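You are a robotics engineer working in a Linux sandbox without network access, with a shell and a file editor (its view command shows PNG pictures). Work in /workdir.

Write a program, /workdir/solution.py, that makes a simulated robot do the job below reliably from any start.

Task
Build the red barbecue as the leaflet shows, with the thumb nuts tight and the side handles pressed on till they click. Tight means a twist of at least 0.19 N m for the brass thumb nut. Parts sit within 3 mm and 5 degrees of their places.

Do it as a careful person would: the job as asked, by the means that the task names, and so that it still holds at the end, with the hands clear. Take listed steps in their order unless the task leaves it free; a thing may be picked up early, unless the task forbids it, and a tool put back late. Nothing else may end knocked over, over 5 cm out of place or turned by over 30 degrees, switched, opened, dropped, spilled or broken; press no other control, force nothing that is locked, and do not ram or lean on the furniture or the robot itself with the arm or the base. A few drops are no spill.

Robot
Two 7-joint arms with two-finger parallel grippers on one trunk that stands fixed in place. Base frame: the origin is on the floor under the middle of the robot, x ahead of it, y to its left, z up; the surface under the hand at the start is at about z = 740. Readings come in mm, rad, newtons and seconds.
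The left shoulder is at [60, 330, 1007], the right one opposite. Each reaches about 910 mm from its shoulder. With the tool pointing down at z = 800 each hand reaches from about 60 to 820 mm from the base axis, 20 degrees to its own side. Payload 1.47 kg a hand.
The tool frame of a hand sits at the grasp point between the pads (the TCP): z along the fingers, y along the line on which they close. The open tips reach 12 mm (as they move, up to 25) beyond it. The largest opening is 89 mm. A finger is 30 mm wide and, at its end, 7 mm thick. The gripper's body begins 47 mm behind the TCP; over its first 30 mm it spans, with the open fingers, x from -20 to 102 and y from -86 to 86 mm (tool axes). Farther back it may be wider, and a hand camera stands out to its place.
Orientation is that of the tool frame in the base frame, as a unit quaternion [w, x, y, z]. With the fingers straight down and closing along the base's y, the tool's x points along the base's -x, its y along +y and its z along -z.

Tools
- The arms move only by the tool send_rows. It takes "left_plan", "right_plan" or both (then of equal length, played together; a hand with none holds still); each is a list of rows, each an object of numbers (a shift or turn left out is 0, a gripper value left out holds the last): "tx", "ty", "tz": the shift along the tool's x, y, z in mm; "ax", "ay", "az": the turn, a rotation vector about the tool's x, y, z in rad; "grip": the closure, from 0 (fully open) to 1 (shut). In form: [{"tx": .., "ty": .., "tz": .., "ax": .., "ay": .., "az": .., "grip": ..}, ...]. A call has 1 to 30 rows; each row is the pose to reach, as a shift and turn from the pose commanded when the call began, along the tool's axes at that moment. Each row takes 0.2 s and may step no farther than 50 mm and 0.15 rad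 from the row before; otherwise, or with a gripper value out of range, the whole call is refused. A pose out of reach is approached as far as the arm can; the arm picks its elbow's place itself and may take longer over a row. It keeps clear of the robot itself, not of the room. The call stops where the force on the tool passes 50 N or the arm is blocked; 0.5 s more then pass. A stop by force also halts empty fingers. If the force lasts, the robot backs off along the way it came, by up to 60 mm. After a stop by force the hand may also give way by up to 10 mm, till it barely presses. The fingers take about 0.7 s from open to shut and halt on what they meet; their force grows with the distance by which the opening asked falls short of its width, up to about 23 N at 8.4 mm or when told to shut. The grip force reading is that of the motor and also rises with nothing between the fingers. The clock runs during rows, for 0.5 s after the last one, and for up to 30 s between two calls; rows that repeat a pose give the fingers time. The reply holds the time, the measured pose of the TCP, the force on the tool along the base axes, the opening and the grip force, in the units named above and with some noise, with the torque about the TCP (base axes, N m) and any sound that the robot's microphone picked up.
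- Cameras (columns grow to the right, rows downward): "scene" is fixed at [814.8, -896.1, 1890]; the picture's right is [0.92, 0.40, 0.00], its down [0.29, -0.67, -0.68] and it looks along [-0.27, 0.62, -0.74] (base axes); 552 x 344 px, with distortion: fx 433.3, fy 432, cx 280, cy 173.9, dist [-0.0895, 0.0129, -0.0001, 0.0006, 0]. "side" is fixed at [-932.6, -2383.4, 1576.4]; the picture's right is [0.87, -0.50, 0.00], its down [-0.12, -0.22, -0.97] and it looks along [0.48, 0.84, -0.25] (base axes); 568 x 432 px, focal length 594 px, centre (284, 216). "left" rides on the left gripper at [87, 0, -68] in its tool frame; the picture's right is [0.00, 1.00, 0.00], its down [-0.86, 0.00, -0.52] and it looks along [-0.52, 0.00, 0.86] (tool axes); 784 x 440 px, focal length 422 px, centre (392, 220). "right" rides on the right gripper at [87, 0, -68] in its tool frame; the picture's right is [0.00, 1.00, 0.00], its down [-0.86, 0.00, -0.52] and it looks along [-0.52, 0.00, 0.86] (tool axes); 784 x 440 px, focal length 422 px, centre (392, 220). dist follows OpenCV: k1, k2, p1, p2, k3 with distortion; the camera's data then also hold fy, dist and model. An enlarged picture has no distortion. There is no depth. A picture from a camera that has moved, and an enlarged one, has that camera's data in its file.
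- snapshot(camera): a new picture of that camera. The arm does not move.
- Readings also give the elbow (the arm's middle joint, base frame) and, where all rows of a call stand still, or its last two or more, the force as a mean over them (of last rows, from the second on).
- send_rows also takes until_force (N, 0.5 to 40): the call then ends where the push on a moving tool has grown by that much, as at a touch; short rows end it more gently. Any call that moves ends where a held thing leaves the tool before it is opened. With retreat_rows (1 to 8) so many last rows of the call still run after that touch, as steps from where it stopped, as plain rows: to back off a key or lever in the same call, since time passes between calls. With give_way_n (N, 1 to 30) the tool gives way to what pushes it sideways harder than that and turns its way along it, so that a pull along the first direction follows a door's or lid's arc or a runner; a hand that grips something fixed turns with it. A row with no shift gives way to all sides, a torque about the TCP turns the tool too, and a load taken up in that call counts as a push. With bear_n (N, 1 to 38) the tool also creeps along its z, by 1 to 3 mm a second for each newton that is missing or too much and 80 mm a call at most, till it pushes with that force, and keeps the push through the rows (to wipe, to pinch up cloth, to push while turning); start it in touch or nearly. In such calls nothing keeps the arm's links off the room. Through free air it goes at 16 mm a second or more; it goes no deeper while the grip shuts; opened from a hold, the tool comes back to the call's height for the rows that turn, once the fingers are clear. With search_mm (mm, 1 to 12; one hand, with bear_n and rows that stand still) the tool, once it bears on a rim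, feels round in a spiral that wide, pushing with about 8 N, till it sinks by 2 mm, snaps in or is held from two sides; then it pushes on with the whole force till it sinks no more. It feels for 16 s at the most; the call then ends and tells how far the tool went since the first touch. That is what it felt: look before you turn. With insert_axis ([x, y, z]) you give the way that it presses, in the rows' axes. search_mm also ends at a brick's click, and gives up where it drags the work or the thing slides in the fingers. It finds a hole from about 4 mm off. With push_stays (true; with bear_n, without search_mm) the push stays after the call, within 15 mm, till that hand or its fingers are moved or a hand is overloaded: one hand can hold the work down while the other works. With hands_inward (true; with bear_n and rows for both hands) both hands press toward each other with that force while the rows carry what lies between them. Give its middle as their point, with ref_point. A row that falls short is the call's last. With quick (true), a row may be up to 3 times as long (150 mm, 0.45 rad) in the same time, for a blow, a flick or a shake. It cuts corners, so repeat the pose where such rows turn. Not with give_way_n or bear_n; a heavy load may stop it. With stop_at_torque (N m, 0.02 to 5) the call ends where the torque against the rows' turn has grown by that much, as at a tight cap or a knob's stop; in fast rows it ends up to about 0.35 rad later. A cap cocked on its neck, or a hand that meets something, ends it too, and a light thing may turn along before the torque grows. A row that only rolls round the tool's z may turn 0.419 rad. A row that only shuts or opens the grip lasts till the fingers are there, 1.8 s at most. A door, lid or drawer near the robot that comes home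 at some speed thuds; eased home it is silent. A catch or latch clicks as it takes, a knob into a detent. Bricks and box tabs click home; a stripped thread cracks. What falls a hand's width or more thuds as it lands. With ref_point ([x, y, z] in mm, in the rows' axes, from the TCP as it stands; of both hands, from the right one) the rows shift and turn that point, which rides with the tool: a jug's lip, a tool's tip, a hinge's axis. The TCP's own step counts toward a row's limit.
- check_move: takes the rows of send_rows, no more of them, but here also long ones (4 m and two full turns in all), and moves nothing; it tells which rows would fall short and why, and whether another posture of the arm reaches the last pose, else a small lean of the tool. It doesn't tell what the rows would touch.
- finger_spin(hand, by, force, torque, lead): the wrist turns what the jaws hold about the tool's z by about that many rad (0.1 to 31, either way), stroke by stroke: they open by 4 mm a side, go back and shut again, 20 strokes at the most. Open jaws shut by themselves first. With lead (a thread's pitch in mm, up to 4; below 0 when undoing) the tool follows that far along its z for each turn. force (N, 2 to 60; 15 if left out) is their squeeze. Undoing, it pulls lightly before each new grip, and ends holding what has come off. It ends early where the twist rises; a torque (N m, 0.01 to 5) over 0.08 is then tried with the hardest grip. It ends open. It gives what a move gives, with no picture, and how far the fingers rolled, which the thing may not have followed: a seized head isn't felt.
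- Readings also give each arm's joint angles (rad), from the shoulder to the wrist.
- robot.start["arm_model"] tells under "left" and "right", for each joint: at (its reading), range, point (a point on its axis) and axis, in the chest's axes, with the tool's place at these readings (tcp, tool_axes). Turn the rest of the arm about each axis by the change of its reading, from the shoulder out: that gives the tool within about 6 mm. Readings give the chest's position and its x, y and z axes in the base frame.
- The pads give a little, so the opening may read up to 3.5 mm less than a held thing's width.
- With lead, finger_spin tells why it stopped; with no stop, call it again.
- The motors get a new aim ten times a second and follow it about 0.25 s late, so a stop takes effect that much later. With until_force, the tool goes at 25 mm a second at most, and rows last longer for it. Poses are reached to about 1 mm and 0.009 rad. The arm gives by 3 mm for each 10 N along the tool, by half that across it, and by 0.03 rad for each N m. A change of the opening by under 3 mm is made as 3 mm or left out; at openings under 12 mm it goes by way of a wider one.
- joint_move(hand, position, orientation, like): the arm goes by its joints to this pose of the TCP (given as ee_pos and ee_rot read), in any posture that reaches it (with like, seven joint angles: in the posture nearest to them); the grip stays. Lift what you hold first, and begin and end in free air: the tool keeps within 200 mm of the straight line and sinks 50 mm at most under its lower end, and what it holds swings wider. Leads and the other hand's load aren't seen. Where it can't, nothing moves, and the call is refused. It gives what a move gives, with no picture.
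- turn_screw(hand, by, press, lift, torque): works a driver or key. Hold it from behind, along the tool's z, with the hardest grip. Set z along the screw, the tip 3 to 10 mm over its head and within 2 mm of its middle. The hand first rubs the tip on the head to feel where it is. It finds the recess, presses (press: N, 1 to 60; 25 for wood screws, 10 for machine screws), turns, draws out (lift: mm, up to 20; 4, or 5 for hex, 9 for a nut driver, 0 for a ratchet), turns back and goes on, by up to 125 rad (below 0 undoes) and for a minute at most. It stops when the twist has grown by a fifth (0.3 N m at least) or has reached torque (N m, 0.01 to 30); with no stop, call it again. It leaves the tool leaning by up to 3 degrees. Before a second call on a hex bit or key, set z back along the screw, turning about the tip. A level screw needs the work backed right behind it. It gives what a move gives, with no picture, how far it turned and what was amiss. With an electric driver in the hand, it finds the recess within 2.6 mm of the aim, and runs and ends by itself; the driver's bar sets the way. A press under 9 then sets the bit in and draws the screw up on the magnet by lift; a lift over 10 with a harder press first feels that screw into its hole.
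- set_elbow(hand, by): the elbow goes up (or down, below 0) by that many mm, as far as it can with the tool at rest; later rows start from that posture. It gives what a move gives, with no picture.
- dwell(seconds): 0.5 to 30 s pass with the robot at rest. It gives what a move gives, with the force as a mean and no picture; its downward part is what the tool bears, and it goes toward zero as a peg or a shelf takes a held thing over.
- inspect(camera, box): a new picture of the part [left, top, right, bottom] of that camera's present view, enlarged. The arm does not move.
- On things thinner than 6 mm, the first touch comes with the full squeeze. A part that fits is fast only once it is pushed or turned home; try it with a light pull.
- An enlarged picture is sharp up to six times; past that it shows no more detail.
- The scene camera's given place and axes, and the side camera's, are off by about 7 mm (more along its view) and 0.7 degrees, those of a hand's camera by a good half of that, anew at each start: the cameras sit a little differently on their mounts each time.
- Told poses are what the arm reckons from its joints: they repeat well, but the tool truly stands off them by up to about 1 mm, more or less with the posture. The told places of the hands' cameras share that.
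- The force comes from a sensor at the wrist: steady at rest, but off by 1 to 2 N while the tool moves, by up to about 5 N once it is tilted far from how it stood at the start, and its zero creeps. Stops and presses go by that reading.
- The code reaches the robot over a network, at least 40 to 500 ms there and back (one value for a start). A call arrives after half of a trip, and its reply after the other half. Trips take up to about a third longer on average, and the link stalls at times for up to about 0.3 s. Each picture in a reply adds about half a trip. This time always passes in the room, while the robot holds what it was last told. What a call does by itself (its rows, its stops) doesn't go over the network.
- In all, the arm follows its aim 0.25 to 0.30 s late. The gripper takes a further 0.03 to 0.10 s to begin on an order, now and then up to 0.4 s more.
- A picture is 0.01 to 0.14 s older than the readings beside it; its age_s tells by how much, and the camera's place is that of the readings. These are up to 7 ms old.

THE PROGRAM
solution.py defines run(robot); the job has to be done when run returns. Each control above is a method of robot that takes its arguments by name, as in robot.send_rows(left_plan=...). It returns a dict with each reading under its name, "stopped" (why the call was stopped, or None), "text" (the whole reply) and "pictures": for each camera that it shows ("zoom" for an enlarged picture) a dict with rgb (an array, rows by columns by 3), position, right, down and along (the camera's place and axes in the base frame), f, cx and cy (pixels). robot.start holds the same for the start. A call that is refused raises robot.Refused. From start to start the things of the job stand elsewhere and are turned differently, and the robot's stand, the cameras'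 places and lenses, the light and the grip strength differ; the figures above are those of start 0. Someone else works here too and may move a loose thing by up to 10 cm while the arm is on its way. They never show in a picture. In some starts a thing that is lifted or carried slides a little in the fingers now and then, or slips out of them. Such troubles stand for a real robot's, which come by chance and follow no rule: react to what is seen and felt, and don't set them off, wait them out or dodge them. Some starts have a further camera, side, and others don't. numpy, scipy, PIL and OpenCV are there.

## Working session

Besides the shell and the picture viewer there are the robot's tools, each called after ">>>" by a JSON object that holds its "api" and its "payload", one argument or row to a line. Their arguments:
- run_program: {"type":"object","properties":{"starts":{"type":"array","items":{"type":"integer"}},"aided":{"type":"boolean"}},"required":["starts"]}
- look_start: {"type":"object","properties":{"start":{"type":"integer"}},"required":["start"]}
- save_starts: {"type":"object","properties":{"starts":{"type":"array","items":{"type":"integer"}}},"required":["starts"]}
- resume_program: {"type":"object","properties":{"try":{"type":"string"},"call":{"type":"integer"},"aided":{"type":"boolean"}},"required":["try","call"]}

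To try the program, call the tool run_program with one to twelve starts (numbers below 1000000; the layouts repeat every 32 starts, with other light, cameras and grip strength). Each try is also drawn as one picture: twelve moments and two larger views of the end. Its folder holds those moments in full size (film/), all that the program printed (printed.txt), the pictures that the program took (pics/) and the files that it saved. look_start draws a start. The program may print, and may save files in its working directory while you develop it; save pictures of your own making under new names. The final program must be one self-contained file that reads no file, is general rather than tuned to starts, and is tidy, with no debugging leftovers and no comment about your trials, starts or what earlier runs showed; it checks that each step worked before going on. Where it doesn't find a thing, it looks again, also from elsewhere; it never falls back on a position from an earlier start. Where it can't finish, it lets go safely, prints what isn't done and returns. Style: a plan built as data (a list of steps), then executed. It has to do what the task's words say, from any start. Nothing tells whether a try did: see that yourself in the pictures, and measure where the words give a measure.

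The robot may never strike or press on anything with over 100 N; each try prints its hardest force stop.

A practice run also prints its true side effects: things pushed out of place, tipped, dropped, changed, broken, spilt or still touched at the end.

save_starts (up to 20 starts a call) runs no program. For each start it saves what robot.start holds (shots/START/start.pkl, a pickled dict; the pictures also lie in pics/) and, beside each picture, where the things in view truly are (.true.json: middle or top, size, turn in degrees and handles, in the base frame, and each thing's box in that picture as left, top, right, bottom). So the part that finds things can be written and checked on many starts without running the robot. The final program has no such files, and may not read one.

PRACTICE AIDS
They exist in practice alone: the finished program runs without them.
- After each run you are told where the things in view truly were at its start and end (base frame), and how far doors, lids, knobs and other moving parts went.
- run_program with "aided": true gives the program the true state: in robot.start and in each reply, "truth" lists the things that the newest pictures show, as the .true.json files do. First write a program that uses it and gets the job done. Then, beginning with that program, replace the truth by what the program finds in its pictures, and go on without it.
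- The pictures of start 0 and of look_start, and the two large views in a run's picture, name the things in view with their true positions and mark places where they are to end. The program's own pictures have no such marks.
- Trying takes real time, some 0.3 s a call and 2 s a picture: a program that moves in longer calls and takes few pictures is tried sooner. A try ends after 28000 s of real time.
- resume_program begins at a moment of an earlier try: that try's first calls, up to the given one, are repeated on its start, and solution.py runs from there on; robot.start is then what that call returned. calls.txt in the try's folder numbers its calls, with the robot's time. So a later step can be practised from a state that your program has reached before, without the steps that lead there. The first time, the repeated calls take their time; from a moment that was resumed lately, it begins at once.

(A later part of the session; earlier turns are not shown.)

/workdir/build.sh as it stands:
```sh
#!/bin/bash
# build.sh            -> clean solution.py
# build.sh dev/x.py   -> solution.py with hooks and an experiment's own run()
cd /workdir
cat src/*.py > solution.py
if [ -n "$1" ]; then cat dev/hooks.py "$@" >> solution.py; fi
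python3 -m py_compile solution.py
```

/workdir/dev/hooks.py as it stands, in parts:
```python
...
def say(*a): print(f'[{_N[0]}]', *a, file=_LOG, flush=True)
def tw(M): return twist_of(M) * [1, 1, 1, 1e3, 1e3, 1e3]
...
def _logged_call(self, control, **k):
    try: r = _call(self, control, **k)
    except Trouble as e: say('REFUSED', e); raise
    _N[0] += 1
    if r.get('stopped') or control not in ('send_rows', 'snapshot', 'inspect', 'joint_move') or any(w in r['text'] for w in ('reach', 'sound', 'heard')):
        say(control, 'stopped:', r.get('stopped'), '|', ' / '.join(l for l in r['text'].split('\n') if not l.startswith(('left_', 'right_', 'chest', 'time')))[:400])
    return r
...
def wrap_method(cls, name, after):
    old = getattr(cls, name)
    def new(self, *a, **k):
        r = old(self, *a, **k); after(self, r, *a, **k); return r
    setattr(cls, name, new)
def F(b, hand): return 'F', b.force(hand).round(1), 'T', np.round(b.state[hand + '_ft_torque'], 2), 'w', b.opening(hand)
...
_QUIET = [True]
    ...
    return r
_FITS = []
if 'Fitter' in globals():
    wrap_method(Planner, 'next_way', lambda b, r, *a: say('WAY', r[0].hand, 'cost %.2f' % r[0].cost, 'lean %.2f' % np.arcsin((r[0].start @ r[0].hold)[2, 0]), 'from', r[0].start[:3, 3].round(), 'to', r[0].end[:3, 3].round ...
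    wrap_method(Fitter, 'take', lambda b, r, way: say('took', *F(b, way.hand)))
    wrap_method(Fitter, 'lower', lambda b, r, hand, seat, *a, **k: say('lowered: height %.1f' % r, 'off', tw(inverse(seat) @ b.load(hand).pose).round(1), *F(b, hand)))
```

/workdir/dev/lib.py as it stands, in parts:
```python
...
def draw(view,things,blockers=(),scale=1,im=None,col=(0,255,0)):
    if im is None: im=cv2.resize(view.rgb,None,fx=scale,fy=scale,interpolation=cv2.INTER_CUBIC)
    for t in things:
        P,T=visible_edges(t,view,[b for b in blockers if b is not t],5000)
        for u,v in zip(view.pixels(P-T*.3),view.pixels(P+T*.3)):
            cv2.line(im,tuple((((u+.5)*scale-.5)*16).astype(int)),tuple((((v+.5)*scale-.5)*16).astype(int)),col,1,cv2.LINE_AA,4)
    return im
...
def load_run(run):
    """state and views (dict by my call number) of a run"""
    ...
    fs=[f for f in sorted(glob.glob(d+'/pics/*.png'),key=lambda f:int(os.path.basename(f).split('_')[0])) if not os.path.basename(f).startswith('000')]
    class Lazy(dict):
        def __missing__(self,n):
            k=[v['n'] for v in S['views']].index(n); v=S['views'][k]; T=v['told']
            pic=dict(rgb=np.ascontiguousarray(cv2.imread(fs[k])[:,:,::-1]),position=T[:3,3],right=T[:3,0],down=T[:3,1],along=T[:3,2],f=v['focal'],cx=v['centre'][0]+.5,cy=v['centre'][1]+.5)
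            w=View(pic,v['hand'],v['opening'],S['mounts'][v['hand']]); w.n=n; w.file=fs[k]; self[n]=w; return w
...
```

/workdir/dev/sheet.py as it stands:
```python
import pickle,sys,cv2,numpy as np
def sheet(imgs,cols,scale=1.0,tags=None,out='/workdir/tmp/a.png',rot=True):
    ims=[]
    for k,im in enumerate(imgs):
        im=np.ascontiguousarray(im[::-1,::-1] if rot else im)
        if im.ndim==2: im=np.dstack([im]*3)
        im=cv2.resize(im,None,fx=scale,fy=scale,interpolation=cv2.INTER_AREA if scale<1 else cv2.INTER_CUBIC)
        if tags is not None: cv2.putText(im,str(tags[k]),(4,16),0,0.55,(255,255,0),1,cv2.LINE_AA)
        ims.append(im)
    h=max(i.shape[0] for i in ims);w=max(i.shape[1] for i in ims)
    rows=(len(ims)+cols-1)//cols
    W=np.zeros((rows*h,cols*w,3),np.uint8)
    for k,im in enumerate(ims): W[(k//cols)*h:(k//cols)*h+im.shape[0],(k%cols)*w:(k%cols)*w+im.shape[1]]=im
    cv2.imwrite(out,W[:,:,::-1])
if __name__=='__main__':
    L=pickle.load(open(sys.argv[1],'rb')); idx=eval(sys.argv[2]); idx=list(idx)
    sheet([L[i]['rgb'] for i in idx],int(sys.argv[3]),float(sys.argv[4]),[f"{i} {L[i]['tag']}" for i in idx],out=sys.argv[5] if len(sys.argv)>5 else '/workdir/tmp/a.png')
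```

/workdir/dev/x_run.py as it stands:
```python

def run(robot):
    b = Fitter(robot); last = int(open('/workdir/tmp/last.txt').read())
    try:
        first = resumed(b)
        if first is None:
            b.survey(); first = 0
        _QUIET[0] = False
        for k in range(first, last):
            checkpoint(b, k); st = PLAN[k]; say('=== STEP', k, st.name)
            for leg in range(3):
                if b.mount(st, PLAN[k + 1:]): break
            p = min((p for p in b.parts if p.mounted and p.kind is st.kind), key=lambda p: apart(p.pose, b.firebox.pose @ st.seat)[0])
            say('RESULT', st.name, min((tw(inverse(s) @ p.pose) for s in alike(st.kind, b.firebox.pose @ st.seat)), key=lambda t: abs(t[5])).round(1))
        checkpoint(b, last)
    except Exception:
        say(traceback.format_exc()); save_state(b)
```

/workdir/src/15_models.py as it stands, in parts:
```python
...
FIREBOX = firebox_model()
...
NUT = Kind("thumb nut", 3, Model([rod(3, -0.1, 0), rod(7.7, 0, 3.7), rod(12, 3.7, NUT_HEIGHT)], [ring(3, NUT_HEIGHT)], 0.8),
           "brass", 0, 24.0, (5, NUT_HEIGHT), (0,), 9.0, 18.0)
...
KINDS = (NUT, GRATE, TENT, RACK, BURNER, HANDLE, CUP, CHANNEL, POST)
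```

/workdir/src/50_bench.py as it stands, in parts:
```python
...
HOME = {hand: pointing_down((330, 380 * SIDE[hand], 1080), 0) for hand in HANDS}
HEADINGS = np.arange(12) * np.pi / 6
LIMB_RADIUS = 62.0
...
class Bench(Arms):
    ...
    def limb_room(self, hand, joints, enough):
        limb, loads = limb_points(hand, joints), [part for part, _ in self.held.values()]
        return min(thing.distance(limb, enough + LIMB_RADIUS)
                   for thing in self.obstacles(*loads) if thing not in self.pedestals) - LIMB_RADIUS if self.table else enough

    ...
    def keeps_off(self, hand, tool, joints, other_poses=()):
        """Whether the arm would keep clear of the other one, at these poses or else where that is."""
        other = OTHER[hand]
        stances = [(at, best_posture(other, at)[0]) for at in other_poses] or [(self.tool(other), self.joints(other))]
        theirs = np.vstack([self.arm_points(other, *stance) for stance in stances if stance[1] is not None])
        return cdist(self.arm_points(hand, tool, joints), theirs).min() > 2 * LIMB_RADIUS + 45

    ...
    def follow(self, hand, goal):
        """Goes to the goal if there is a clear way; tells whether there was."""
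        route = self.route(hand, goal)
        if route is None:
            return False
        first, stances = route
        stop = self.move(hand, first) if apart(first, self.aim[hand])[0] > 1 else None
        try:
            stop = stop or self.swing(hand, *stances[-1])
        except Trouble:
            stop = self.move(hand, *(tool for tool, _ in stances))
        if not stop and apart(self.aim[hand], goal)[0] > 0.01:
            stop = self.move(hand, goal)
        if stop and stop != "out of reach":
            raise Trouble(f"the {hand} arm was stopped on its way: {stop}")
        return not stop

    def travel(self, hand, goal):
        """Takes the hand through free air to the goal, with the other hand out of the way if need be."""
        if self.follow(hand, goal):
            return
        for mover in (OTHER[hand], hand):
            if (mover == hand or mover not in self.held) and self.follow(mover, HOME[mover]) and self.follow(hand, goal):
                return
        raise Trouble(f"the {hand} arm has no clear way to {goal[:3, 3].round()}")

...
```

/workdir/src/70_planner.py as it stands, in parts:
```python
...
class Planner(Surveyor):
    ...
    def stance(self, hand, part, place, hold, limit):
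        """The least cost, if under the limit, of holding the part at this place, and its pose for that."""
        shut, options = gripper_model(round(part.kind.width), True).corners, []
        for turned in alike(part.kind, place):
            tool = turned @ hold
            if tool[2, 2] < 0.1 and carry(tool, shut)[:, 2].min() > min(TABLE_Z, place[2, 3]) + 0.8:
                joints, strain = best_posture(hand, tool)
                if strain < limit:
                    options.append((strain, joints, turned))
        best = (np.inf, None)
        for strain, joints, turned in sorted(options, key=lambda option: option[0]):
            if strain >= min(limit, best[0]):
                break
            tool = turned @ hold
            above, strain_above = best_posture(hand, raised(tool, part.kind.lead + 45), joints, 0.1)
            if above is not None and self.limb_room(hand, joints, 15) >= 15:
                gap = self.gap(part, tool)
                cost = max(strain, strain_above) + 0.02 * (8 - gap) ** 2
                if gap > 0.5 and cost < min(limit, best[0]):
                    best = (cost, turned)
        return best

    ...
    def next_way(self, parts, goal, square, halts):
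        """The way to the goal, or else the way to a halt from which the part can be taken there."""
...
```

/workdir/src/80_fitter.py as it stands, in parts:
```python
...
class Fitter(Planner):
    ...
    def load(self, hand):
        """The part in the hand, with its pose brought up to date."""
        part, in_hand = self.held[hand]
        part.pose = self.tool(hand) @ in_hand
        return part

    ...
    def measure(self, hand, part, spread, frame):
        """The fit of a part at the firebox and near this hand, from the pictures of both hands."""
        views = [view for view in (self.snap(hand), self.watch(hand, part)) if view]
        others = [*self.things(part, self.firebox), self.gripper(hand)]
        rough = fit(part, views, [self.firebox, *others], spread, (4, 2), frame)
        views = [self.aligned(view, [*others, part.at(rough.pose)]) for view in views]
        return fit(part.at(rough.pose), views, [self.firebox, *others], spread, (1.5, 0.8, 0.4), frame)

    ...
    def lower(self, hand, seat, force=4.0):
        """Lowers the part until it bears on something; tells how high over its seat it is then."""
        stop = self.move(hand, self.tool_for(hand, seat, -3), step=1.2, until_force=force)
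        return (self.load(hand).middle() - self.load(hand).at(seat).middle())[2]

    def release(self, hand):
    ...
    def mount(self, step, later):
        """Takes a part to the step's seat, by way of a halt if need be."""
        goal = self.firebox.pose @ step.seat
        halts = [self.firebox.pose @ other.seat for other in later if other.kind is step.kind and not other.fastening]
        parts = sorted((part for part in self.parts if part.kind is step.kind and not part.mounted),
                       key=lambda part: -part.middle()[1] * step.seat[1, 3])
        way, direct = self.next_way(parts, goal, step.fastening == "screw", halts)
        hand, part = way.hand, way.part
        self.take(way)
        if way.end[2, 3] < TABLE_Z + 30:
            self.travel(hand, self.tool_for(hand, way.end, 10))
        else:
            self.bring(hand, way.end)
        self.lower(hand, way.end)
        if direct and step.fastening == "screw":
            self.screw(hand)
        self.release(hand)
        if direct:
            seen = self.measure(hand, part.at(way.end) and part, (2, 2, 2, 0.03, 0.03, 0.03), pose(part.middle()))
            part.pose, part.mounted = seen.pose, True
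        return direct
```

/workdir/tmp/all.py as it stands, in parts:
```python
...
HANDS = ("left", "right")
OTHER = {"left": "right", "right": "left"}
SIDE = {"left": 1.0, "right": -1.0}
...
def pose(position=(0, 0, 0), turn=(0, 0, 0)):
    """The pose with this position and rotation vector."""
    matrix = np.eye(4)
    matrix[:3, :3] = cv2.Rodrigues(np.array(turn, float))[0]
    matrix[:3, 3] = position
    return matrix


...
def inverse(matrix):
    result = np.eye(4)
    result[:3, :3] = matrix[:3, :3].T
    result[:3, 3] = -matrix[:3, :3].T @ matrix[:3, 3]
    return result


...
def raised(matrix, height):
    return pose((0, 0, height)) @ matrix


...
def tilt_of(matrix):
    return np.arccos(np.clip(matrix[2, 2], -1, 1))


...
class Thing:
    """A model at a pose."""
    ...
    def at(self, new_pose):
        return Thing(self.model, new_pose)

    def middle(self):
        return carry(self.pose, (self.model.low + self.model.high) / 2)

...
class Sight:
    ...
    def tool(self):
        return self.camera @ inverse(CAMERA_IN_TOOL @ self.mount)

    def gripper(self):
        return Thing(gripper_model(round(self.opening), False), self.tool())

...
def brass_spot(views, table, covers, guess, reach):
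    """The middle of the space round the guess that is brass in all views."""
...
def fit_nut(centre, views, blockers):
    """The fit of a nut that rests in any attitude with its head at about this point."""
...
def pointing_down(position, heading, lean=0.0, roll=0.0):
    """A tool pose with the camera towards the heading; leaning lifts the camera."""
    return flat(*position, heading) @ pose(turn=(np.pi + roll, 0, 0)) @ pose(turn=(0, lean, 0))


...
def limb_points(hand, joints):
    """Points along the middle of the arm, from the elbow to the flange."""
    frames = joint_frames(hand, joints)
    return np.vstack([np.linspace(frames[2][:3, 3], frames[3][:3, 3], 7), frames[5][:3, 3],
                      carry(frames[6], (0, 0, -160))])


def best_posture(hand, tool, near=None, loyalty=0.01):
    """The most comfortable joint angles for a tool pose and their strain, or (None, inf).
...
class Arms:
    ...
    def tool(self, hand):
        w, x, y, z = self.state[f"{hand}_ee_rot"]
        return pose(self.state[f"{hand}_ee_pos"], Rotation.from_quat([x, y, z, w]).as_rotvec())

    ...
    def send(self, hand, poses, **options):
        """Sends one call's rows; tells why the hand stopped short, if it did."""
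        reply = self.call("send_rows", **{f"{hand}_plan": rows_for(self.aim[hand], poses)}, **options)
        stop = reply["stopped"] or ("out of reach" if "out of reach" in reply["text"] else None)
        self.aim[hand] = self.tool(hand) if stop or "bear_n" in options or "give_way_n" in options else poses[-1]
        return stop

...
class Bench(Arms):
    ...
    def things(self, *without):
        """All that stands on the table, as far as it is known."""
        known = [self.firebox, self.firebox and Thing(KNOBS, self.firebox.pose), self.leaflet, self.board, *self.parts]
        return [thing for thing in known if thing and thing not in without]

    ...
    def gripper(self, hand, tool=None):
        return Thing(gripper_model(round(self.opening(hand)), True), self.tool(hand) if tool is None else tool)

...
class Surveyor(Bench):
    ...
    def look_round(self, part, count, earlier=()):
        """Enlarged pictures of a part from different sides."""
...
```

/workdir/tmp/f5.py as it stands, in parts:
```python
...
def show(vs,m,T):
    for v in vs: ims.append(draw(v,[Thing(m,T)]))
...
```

```bash
cd /workdir && python3 - <<'E'
import re
p='src/50_bench.py'; s=open(p).read()
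s=s.replace('''HEADINGS = np.arange''','''ASIDE = {hand: pointing_down((200, 440 * SIDE[hand], 1260), 0) for hand in HANDS}
HEADINGS = np.arange''')
s=s.replace('''        for mover in (OTHER[hand], hand):
            if (mover == hand or mover not in self.held) and self.follow(mover, HOME[mover]) and self.follow(hand, goal):
                return
''','''        for mover, rest in ((OTHER[hand], HOME), (OTHER[hand], ASIDE), (hand, HOME), (OTHER[hand], ASIDE)):
            if self.follow(mover, rest[mover]) and self.follow(hand, goal):
                return
''')
s=s.replace('''        route = self.route(hand, goal)
        if route is None:''','''        if np.allclose(self.aim[hand], goal):
            return True
        route = self.route(hand, goal)
        if route is None:''')
open(p,'w').write(s)
p='src/70_planner.py'; s=open(p).read()
s=s.replace('''            if above is not None and self.limb_room(hand, joints, 15) >= 15:
                gap = self.gap(part, tool)
                cost = max(strain, strain_above) + 0.02 * (8 - gap) ** 2
''','''            if (above is not None and self.limb_room(hand, joints, 15) >= 15
                    and self.keeps_off(hand, raised(tool, part.kind.lead + 45), above, [ASIDE[OTHER[hand]]])):
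                gap = self.gap(part, tool)
                cost = max(strain, strain_above) + 0.02 * (8 - gap) ** 2 + max(-SIDE[hand] * tool[1, 3], 0) / 500
''')
open(p,'w').write(s)
E
cat > tmp/t.py <<'E'
import sys; sys.path.insert(0,'/workdir/dev')
from lib import *
for h in HANDS: print(best_posture(h,ASIDE[h]), limb_points(h,best_posture(h,ASIDE[h])[0]).round())
E
python3 tmp/t.py; echo "015_start65 0" > tmp/resume.txt; ./build.sh dev/x_run.py
```

```text
(array([-0.5 , -0.71, -0.06,  1.74, -0.05,  2.12, -0.57]), np.float64(0.0036655757957403164)) [[ -75.  260. 1263.]
 [ -40.  283. 1304.]
 [  -5.  306. 1344.]
 [  31.  329. 1385.]
 [  66.  353. 1426.]
 [ 101.  376. 1466.]
 [ 136.  399. 1507.]
 [ 200.  440. 1507.]
 [ 200.  440. 1420.]]
(array([-0.5 , -0.71, -0.06,  1.74, -0.05,  2.12, -0.57]), np.float64(0.003665575795740321)) [[ -75. -260. 1263.]
 [ -40. -283. 1304.]
 [  -5. -306. 1344.]
 [  31. -329. 1385.]
 [  66. -353. 1426.]
 [ 101. -376. 1466.]
 [ 136. -399. 1507.]
 [ 200. -440. 1507.]
 [ 200. -440. 1420.]]
```

>>> {"api": "resume_program", "payload": {
  "try": "015_start65",
  "call": 45
}}

```text
start 65: the program ran to its end; ended at 166 s after 63 calls; force stops 0; side effects: none; picture: runs/016_start65/film.png
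truly, at the start (base frame, mm): red firebox middle [591.0, -23.0, 796.0], turned -87.0 degrees; short burner tube middle [368.0, -307.0, 749.0], turned -81.0 degrees; short heat tent middle [588.0, -492.0, 750.0], turned -3.0 degrees; narrow iron grate middle [386.0, 309.0, 746.0], turned -94.0 degrees; short burner tube middle [379.0, -375.0, 749.0], turned -85.0 degrees; short heat tent middle [681.0, -478.0, 750.0], turned -3.0 degrees; narrow iron grate middle [424.0, 467.0, 746.0], turned -90.0 degrees; short burner tube middle [365.0, -451.0, 749.0], turned -82.0 degrees; short heat tent middle [844.0, -482.0, 750.0], turned -47.0 degrees; narrow iron grate middle [635.0, 363.0, 746.0], turned -4.0 degrees; flame channel middle [339.0, 200.0, 747.0], turned 2.0 degrees; rack post middle [494.0, -523.0, 806.0], turned -88.0 degrees; flame channel middle [393.0, -104.0, 747.0], turned -110.0 degrees; rack post middle [496.0, -573.0, 806.0], turned -88.0 degrees; warming rack middle [302.0, -40.0, 748.0], turned -90.0 degrees; grease cup middle [754.0, -315.0, 761.0], turned 99.0 degrees
truly, at the end (base frame, mm): red firebox middle [591.0, -23.0, 796.0], turned -87.0 degrees; short burner tube middle [595.0, 108.0, 808.0], turned -87.0 degrees; short heat tent middle [588.0, -492.0, 750.0], turned -3.0 degrees; narrow iron grate middle [386.0, 309.0, 746.0], turned -94.0 degrees; short burner tube middle [601.0, -13.0, 805.0], turned -87.0 degrees; short heat tent middle [681.0, -478.0, 750.0], turned -3.0 degrees; narrow iron grate middle [424.0, 467.0, 746.0], turned -90.0 degrees; short burner tube middle [608.0, -131.0, 805.0], turned -87.0 degrees; short heat tent middle [844.0, -482.0, 750.0], turned -47.0 degrees; narrow iron grate middle [635.0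, 363.0, 746.0], turned -4.0 degrees; flame channel middle [339.0, 200.0, 747.0], turned 2.0 degrees; rack post middle [494.0, -523.0, 806.0], turned -88.0 degrees; flame channel middle [393.0, -104.0, 747.0], turned -110.0 degrees; rack post middle [496.0, -573.0, 806.0], turned -88.0 degrees; warming rack middle [302.0, -40.0, 748.0], turned -90.0 degrees; grease cup middle [754.0, -315.0, 761.0], turned 99.0 degrees
```

```bash
cd /workdir && cut -c1-260 runs/016_start65/dev.txt; ls runs/016_start65/pics
```

```text
[45] resumed 015_start65 0 80.1 80.2
[45] CHECKPOINT 0 time 80.2 cpu 0 real 54
[45] === STEP 0 left burner
[45] WAY right cost 0.95 lean 0.01 from [ 453. -292.  741.] to [682. 110. 796.] direct
[46] travel right [ 359. -308.  814.] err [0.95 0.  ] q [ 0.1 -0.3 -0.   2.8 -0.   0.6 -0.1]
[48]    fit burner [48] match 0.43 moved [ 0.5  1.5  1.   1.  -1.4  0.4]
[52] took F [ 0.2  0.2 -0.9] T [-0.02  0.02 -0.01] w 18.8
[55] travel right [587. 105. 850.] err [0.94 0.  ] q [ 0.7  0.9 -0.   1.1  0.   1.2  0.6]
[58]    fit burner [56, 58] match 0.62 moved [  0.3  -0.4  -1.5 -16.7   8.   -6.8]
[58]    fit firebox [56] match 0.00 moved [ 0. -0. -0. -0. -0.  0.]
[58]    fit firebox [58] match 0.63 moved [ 0.9 -1.3 -0.4 -2.8  0.1 -1. ]
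[58]    fit - [56, 58] match 0.69 moved [-0.6  0.1  0.4  0.4  6.3 -6.9]
[60] send_rows stopped: stopped in row 15 (right hand): the force on the tool changed by as much as was asked; the commanded pose now lies on the row's line, as far along as the tool got | right joints allow a turn about the tool's z of: [2.618, -4.014] / stop
[60] lowered: height 9.3 off [ 0.6  0.6  9.7  2.  -5.3  1.3] F [-0.4 -0.1  1.3] T [-0.03 -0.14 -0.02] w 18.8
[65]    fit burner [63, 65] match 0.43 moved [  -0.4    2.8   -4.6 -393.3  -60.8   -6.5]
[65]    fit firebox [63] match 0.00 moved [ 0. -0.  0.  0.  0.  0.]
[65]    fit firebox [65] match 0.61 moved [ 1.3 -0.7  0.1 -3.  -1.  -0.7]
[65]    fit - [63, 65] match 0.63 moved [  -0.4   -0.7   -1.4 -179.3   -0.1   10.3]
[65] RESULT left burner [   0.2   -0.6    7.7 -572.8  -39.2   12. ]
[65] CHECKPOINT 1 time 106.6 cpu 2 real 81
[65] === STEP 1 middle burner
[65] WAY right cost 0.52 lean -0.19 from [ 464. -366.  742.] to [688.  -8. 796.] direct
[67] travel right [ 372. -375.  814.] err [0.54 0.  ] q [ 0.  -0.1 -0.2  2.6 -0.1  0.8 -0.2]
[69]    fit burner [69] match 0.37 moved [ 0.6 -0.6 -1.7 -1.6  7.4 -9.4]
[73] took F [ 0.   0.6 -0.1] T [-0.09 -0.02  0.01] w 18.8
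[76] travel right [595. -12. 852.] err [0.38 0.01] q [0.5 0.8 0.1 1.2 0.  1.3 0.4]
[79]    fit burner [77, 79] match 0.64 moved [  1.9  -0.1   1.3 -12.7   6.   -9.6]
[79]    fit firebox [77] match 0.00 moved [ 0. -0.  0. -0. -0.  0.]
[79]    fit firebox [79] match 0.64 moved [ 1.1 -0.6  0.1 -2.4 -0.6 -0.7]
[79]    fit - [77, 79] match 0.69 moved [-0.6  0.3 -0.1 -1.6  5.2 -4.6]
[81] send_rows stopped: stopped in row 21 (right hand): the force on the tool changed by as much as was asked; the commanded pose now lies on the row's line, as far along as the tool got | right joints allow a turn about the tool's z of: [2.967, -3.84] / stopp
[81] lowered: height 0.3 off [ 0.2 -0.1  0.1  0.4  2.1 -2.3] F [1.1 0.9 0.7] T [-0.11  0.11 -0.21] w 18.8
[86]    fit burner [84, 86] match 0.59 moved [  0.5   0.1  -0.3  -1.3  16.  -13.3]
[86]    fit firebox [84] match 0.00 moved [ 0. -0.  0. -0.  0. -0.]
[86]    fit firebox [86] match 0.65 moved [ 1.1 -0.9 -0.5 -1.7 -0.3 -1.6]
[86]    fit - [84, 86] match 0.66 moved [-0.9 -0.9 -0.4 -8.1 -9.4  9.7]
[86] RESULT middle burner [-0.4 -1.3 -1.1 -8.7  9.  -5.9]
[86] CHECKPOINT 2 time 135.3 cpu 3 real 108
[86] === STEP 2 right burner
[86] WAY right cost 0.53 lean -0.19 from [ 450. -438.  742.] to [ 694. -126.  796.] direct
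[89] travel right [ 358. -451.  814.] err [0.55 0.01] q [-0.2 -0.1 -0.1  2.6 -0.1  0.8 -0.4]
[91]    fit burner [91] match 0.35 moved [ 0.6 -0.2 -0.9 -0.1  6.5 -6.9]
[95] took F [0.1 0.7 0.1] T [-0.1  -0.03  0.01] w 18.8
[98] travel right [ 601. -130.  852.] err [0.55 0.  ] q [0.3 0.6 0.  1.5 0.  1.2 0.3]
[101]    fit burner [99, 101] match 0.60 moved [  1.   -0.2   1.1 -38.   19.9 -14.3]
[101]    fit firebox [99] match 0.00 moved [0. 0. 0. 0. 0. 0.]
[101]    fit firebox [101] match 0.67 moved [ 0.6 -0.6  0.4 -1.  -0.7 -0.8]
[101]    fit - [99, 101] match 0.65 moved [-0.3  0.   0.4  2.8 -3.2  0.4]
[103] send_rows stopped: stopped in row 22 (right hand): the force on the tool changed by as much as was asked; the commanded pose now lies on the row's line, as far along as the tool got | right joints allow a turn about the tool's z of: [3.142, -3.84] / stop
[103] lowered: height 0.6 off [ 0.5 -0.4  0.1 -2.3  6.3 -3.7] F [0.8 1.2 0.7] T [-0.12  0.13 -0.22] w 18.8
[108]    fit burner [106, 108] match 0.53 moved [  1.    0.2  -0.7  -4.2  18.9 -16.7]
[108]    fit firebox [106] match 0.00 moved [ 0. -0.  0. -0. -0. -0.]
[108]    fit firebox [108] match 0.65 moved [ 0.8 -0.9 -0.1 -1.5  0.5 -1.2]
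[108]    fit - [106, 108] match 0.62 moved [ -1.   -0.8  -0.4 -29.6 -14.4  14.1]
[108] RESULT right burner [  0.5  -1.5  -1.5 -35.8  12.1  -6.7]
[108] CHECKPOINT 3 time 165.9 cpu 4 real 137
057_right.json
057_right.png
061_right.json
061_right.png
071_right.json
071_right.png
073_zoom.json
073_zoom.png
080_right.json
080_right.png
082_zoom.json
082_zoom.png
087_right.json
087_right.png
096_right.json
096_right.png
099_zoom.json
099_zoom.png
105_right.json
105_right.png
107_zoom.json
107_zoom.png
113_right.json
113_right.png
122_right.json
122_right.png
125_zoom.json
125_zoom.png
131_right.json
131_right.png
133_zoom.json
133_zoom.png
```

View /workdir/runs/016_start65/film.png

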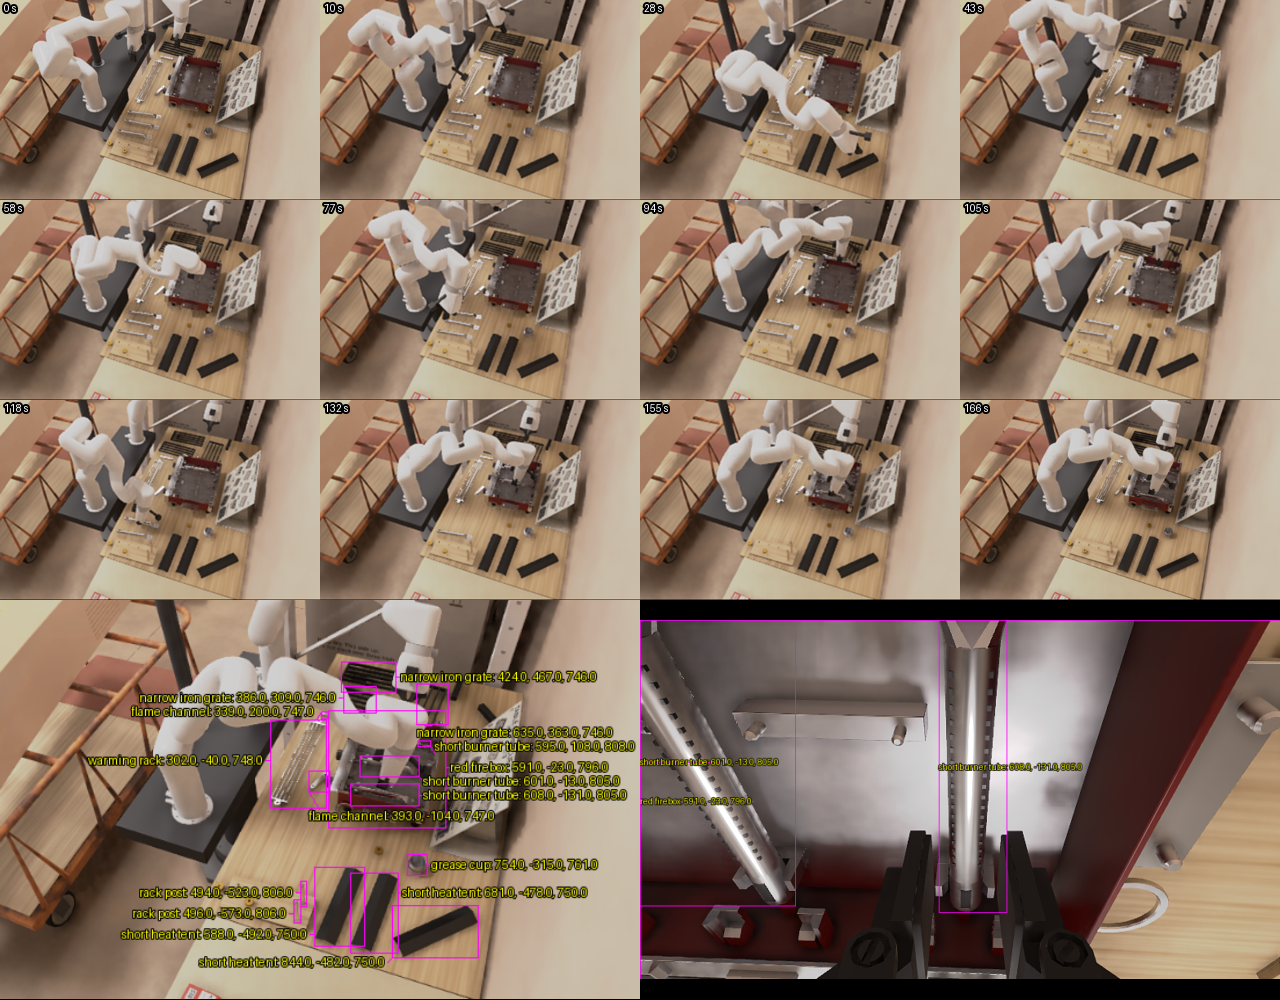

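```bash
cd /workdir && cat > tmp/show.py <<'E'
import sys; sys.path.insert(0,'/workdir/dev')
from lib import *
# show.py RUN n n n ... : views with the last fits that used them
S,W=load_run(sys.argv[1]); K={k.name:k for k in KINDS}; ims=[]
plain='-p' in sys.argv
for n in [int(a) for a in sys.argv[2:] if a!='-p']:
    v=W[n]; fs=[f for f in S['fits'] if n in f['ns'] and f['kind']]
    im=v.rgb.copy()
    if fs and not plain:
        f=fs[-1]; v.camera=f['cams'][f['ns'].index(n)]; fb=Thing(FIREBOX,S['firebox']); t=Thing(K[f['kind'][0]].model,f['pose'])
        im=draw(v,[fb],[t],im=im,col=(0,160,255)); im=draw(v,[t],[fb],im=im)
    im=cv2.resize(im,(784,440)); cv2.putText(im,str(n),(5,20),0,.7,(255,255,0),2); ims.append(im)
while len(ims)%2: ims.append(ims[0]*0)
cv2.imwrite('/workdir/tmp/a.png',np.vstack([np.hstack(ims[i:i+2]) for i in range(0,len(ims),2)])[:,:,::-1])
E
python3 tmp/show.py 016 48 56 58 63 65 79
```

```text
(no output)
```

View /workdir/tmp/a.png

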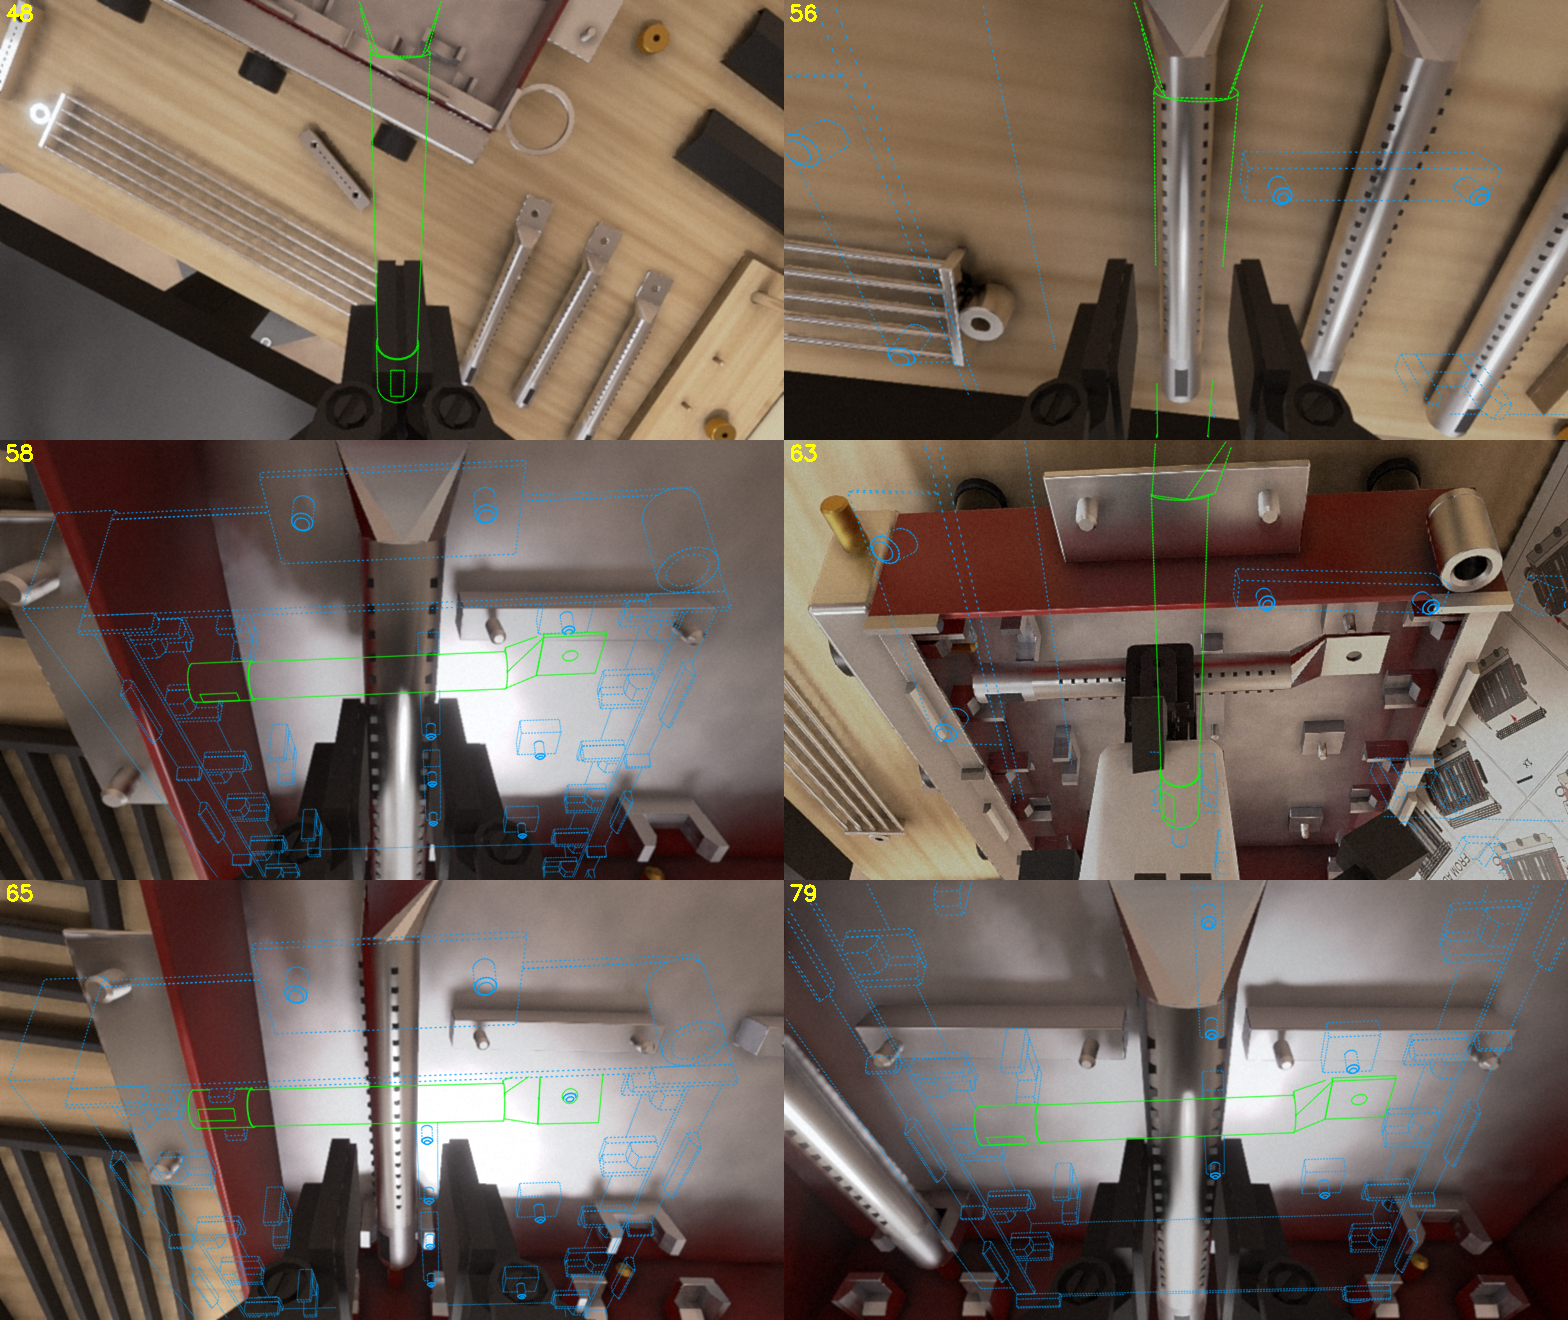

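```bash
cd /workdir && python3 - <<'E'
p='dev/lib.py'; s=open(p).read()
s=s.replace("    class Lazy(dict):","    fs=fs[len(fs)-len(S['views']):]\n    class Lazy(dict):")
open(p,'w').write(s)
E
python3 tmp/show.py 016 48 56 58 63 65 79
```

```text
(no output)
```

View /workdir/tmp/a.png

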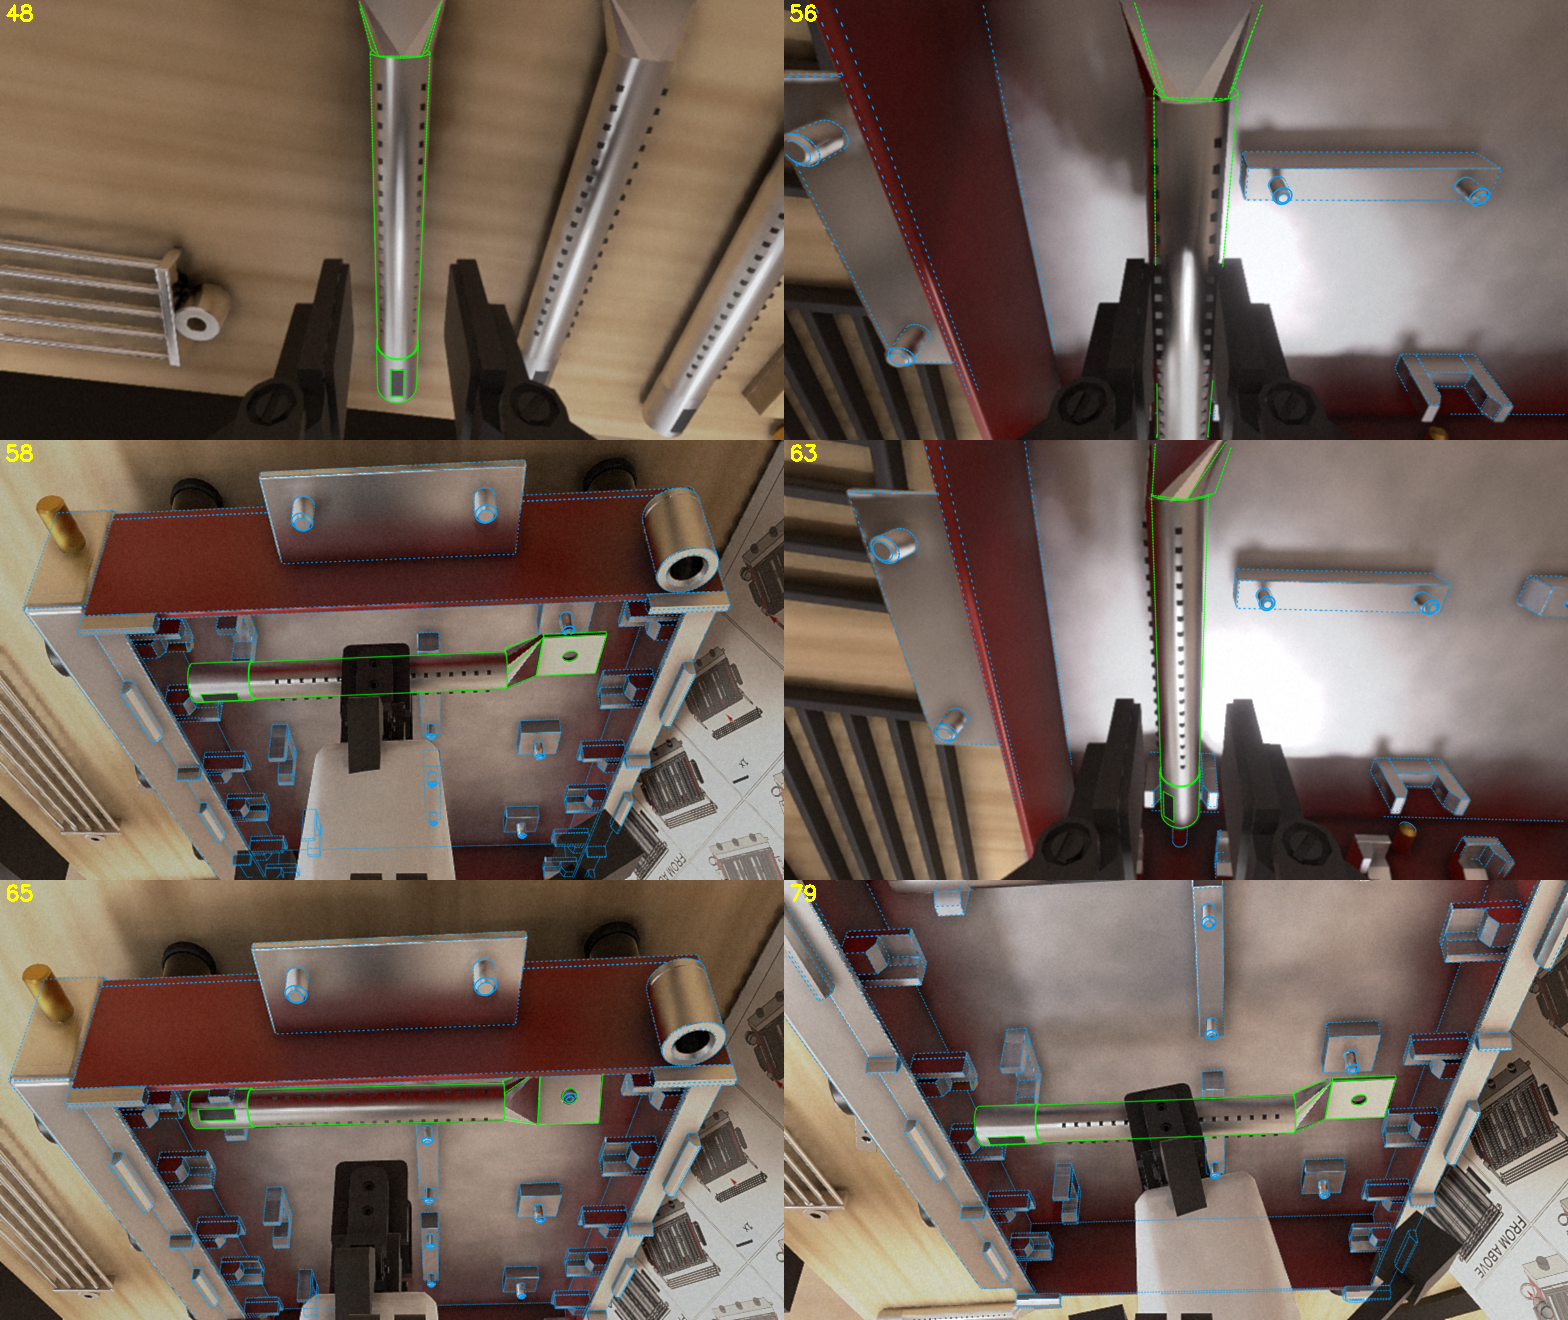

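```bash
cd /workdir
python3 - <<'E'
p='src/80_fitter.py'; s=open(p).read()
s=s.replace('''        others = [*self.things(part, self.firebox), self.gripper(hand)]
''','''        others = [*self.things(part, self.firebox), views[0].gripper()]
''')
s=s.replace('''        return (self.load(hand).middle() - self.load(hand).at(seat).middle())[2]
''','''        return self.height_over(hand, seat)

    def height_over(self, hand, seat):
        return (self.load(hand).middle() - self.load(hand).at(seat).middle())[2]

    def feel_in(self, hand, seat, force=9.0):
        """Feels round for the seat with the part bearing on its rim, and pushes it home."""
        down = -self.aim[hand][2, :3]
        self.send(hand, [self.aim[hand]] * 2, bear_n=force, search_mm=3, insert_axis=down.tolist())
        return self.height_over(hand, seat)

    def inspect_nut(self, part):
        views = self.look_round(part, 2)
        centre = brass_spot(views, self.table, self.things(part, *self.parts), part.middle(), 16)
        part.pose = fit_nut(centre, views, self.things(part)).pose
''')
s=s.replace('''        way, direct = self.next_way(parts, goal, step.fastening == "screw", halts)
''','''        way, direct = self.next_way(parts, goal, step.fastening == "screw", halts)
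        if step.kind is NUT:
            self.inspect_nut(way.part)
            way, direct = self.next_way([way.part], goal, True, halts)
''')
s=s.replace('''        self.lower(hand, way.end)
''','''        if self.lower(hand, way.end) > 1.5 and step.fastening != "screw":
            self.feel_in(hand, way.end)
''')
open(p,'w').write(s)
p='dev/hooks.py'; s=open(p).read()
s=s.replace("""    wrap_method(Fitter, 'lower',""","""    wrap_method(Fitter, 'feel_in', lambda b, r, hand, seat, *a, **k: say('felt in: height %.1f' % r, 'off', tw(inverse(seat) @ b.load(hand).pose).round(1), *F(b, hand)))
    wrap_method(Fitter, 'lower',""")
s=s.replace("""if not l.startswith(('left_', 'right_', 'chest', 'time')))[:400])""","""if not l.startswith(('left_', 'right_', 'chest', 'time', 'left joints', 'right joints', 'stopped in row')))[:600])""")
s=s.replace("""say(control, 'stopped:', r.get('stopped'), '|',""","""say(control, 'stopped:', str(r.get('stopped')).split('; the commanded')[0], '|',""")
s=s.replace("""_FITS = []
""","""_FITS = []
def quietly(name):
    old = globals()[name]
    def new(*a, **k):
        q = _QUIET[0]; _QUIET[0] = True
        try: r = old(*a, **k)
        finally: _QUIET[0] = q
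        if isinstance(r, Fit): q or say('  ', name, 'match %.2f' % r.match, r.pose[:3, 3].round(1), 'tilt %.2f' % tilt_of(r.pose))
        return r
    globals()[name] = new
for _name in ('fit_nut', 'find_lying', 'calibrate', 'find_board'): quietly(_name)
""")
open(p,'w').write(s)
E
echo 6 > tmp/last.txt; ./build.sh dev/x_run.py
```

```text
(no output)
```

>>> {"api": "resume_program", "payload": {
  "try": "015_start65",
  "call": 45
}}

```text
start 65: the program ran to its end; ended at 452 s after 169 calls; force stops 0; side effects: none; picture: runs/017_start65/film.png
truly, at the start (base frame, mm): red firebox middle [591.0, -23.0, 796.0], turned -87.0 degrees; short burner tube middle [368.0, -307.0, 749.0], turned -81.0 degrees; short heat tent middle [588.0, -492.0, 750.0], turned -3.0 degrees; narrow iron grate middle [386.0, 309.0, 746.0], turned -94.0 degrees; short burner tube middle [379.0, -375.0, 749.0], turned -85.0 degrees; short heat tent middle [681.0, -478.0, 750.0], turned -3.0 degrees; narrow iron grate middle [424.0, 467.0, 746.0], turned -90.0 degrees; short burner tube middle [365.0, -451.0, 749.0], turned -82.0 degrees; short heat tent middle [844.0, -482.0, 750.0], turned -47.0 degrees; narrow iron grate middle [635.0, 363.0, 746.0], turned -4.0 degrees; flame channel middle [339.0, 200.0, 747.0], turned 2.0 degrees; rack post middle [494.0, -523.0, 806.0], turned -88.0 degrees; flame channel middle [393.0, -104.0, 747.0], turned -110.0 degrees; rack post middle [496.0, -573.0, 806.0], turned -88.0 degrees; warming rack middle [302.0, -40.0, 748.0], turned -90.0 degrees; grease cup middle [754.0, -315.0, 761.0], turned 99.0 degrees
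truly, at the end (base frame, mm): red firebox middle [608.0, -11.0, 796.0], turned -82.0 degrees; short burner tube middle [600.0, 115.0, 805.0], turned -82.0 degrees; short heat tent middle [588.0, -492.0, 750.0], turned -3.0 degrees; narrow iron grate middle [386.0, 309.0, 746.0], turned -94.0 degrees; short burner tube middle [617.0, 0.0, 805.0], turned -82.0 degrees; short heat tent middle [681.0, -478.0, 750.0], turned -3.0 degrees; narrow iron grate middle [424.0, 467.0, 746.0], turned -90.0 degrees; short burner tube middle [635.0, -117.0, 805.0], turned -82.0 degrees; short heat tent middle [844.0, -482.0, 750.0], turned -47.0 degrees; narrow iron grate middle [635.0, 363.0, 746.0], turned -4.0 degrees; flame channel middle [339.0, 200.0, 747.0], turned 2.0 degrees; rack post middle [494.0, -523.0, 806.0], turned -88.0 degrees; flame channel middle [393.0, -104.0, 747.0], turned -110.0 degrees; rack post middle [496.0, -573.0, 806.0], turned -88.0 degrees; warming rack middle [302.0, -40.0, 748.0], turned -90.0 degrees; grease cup middle [754.0, -315.0, 761.0], turned 99.0 degrees
```

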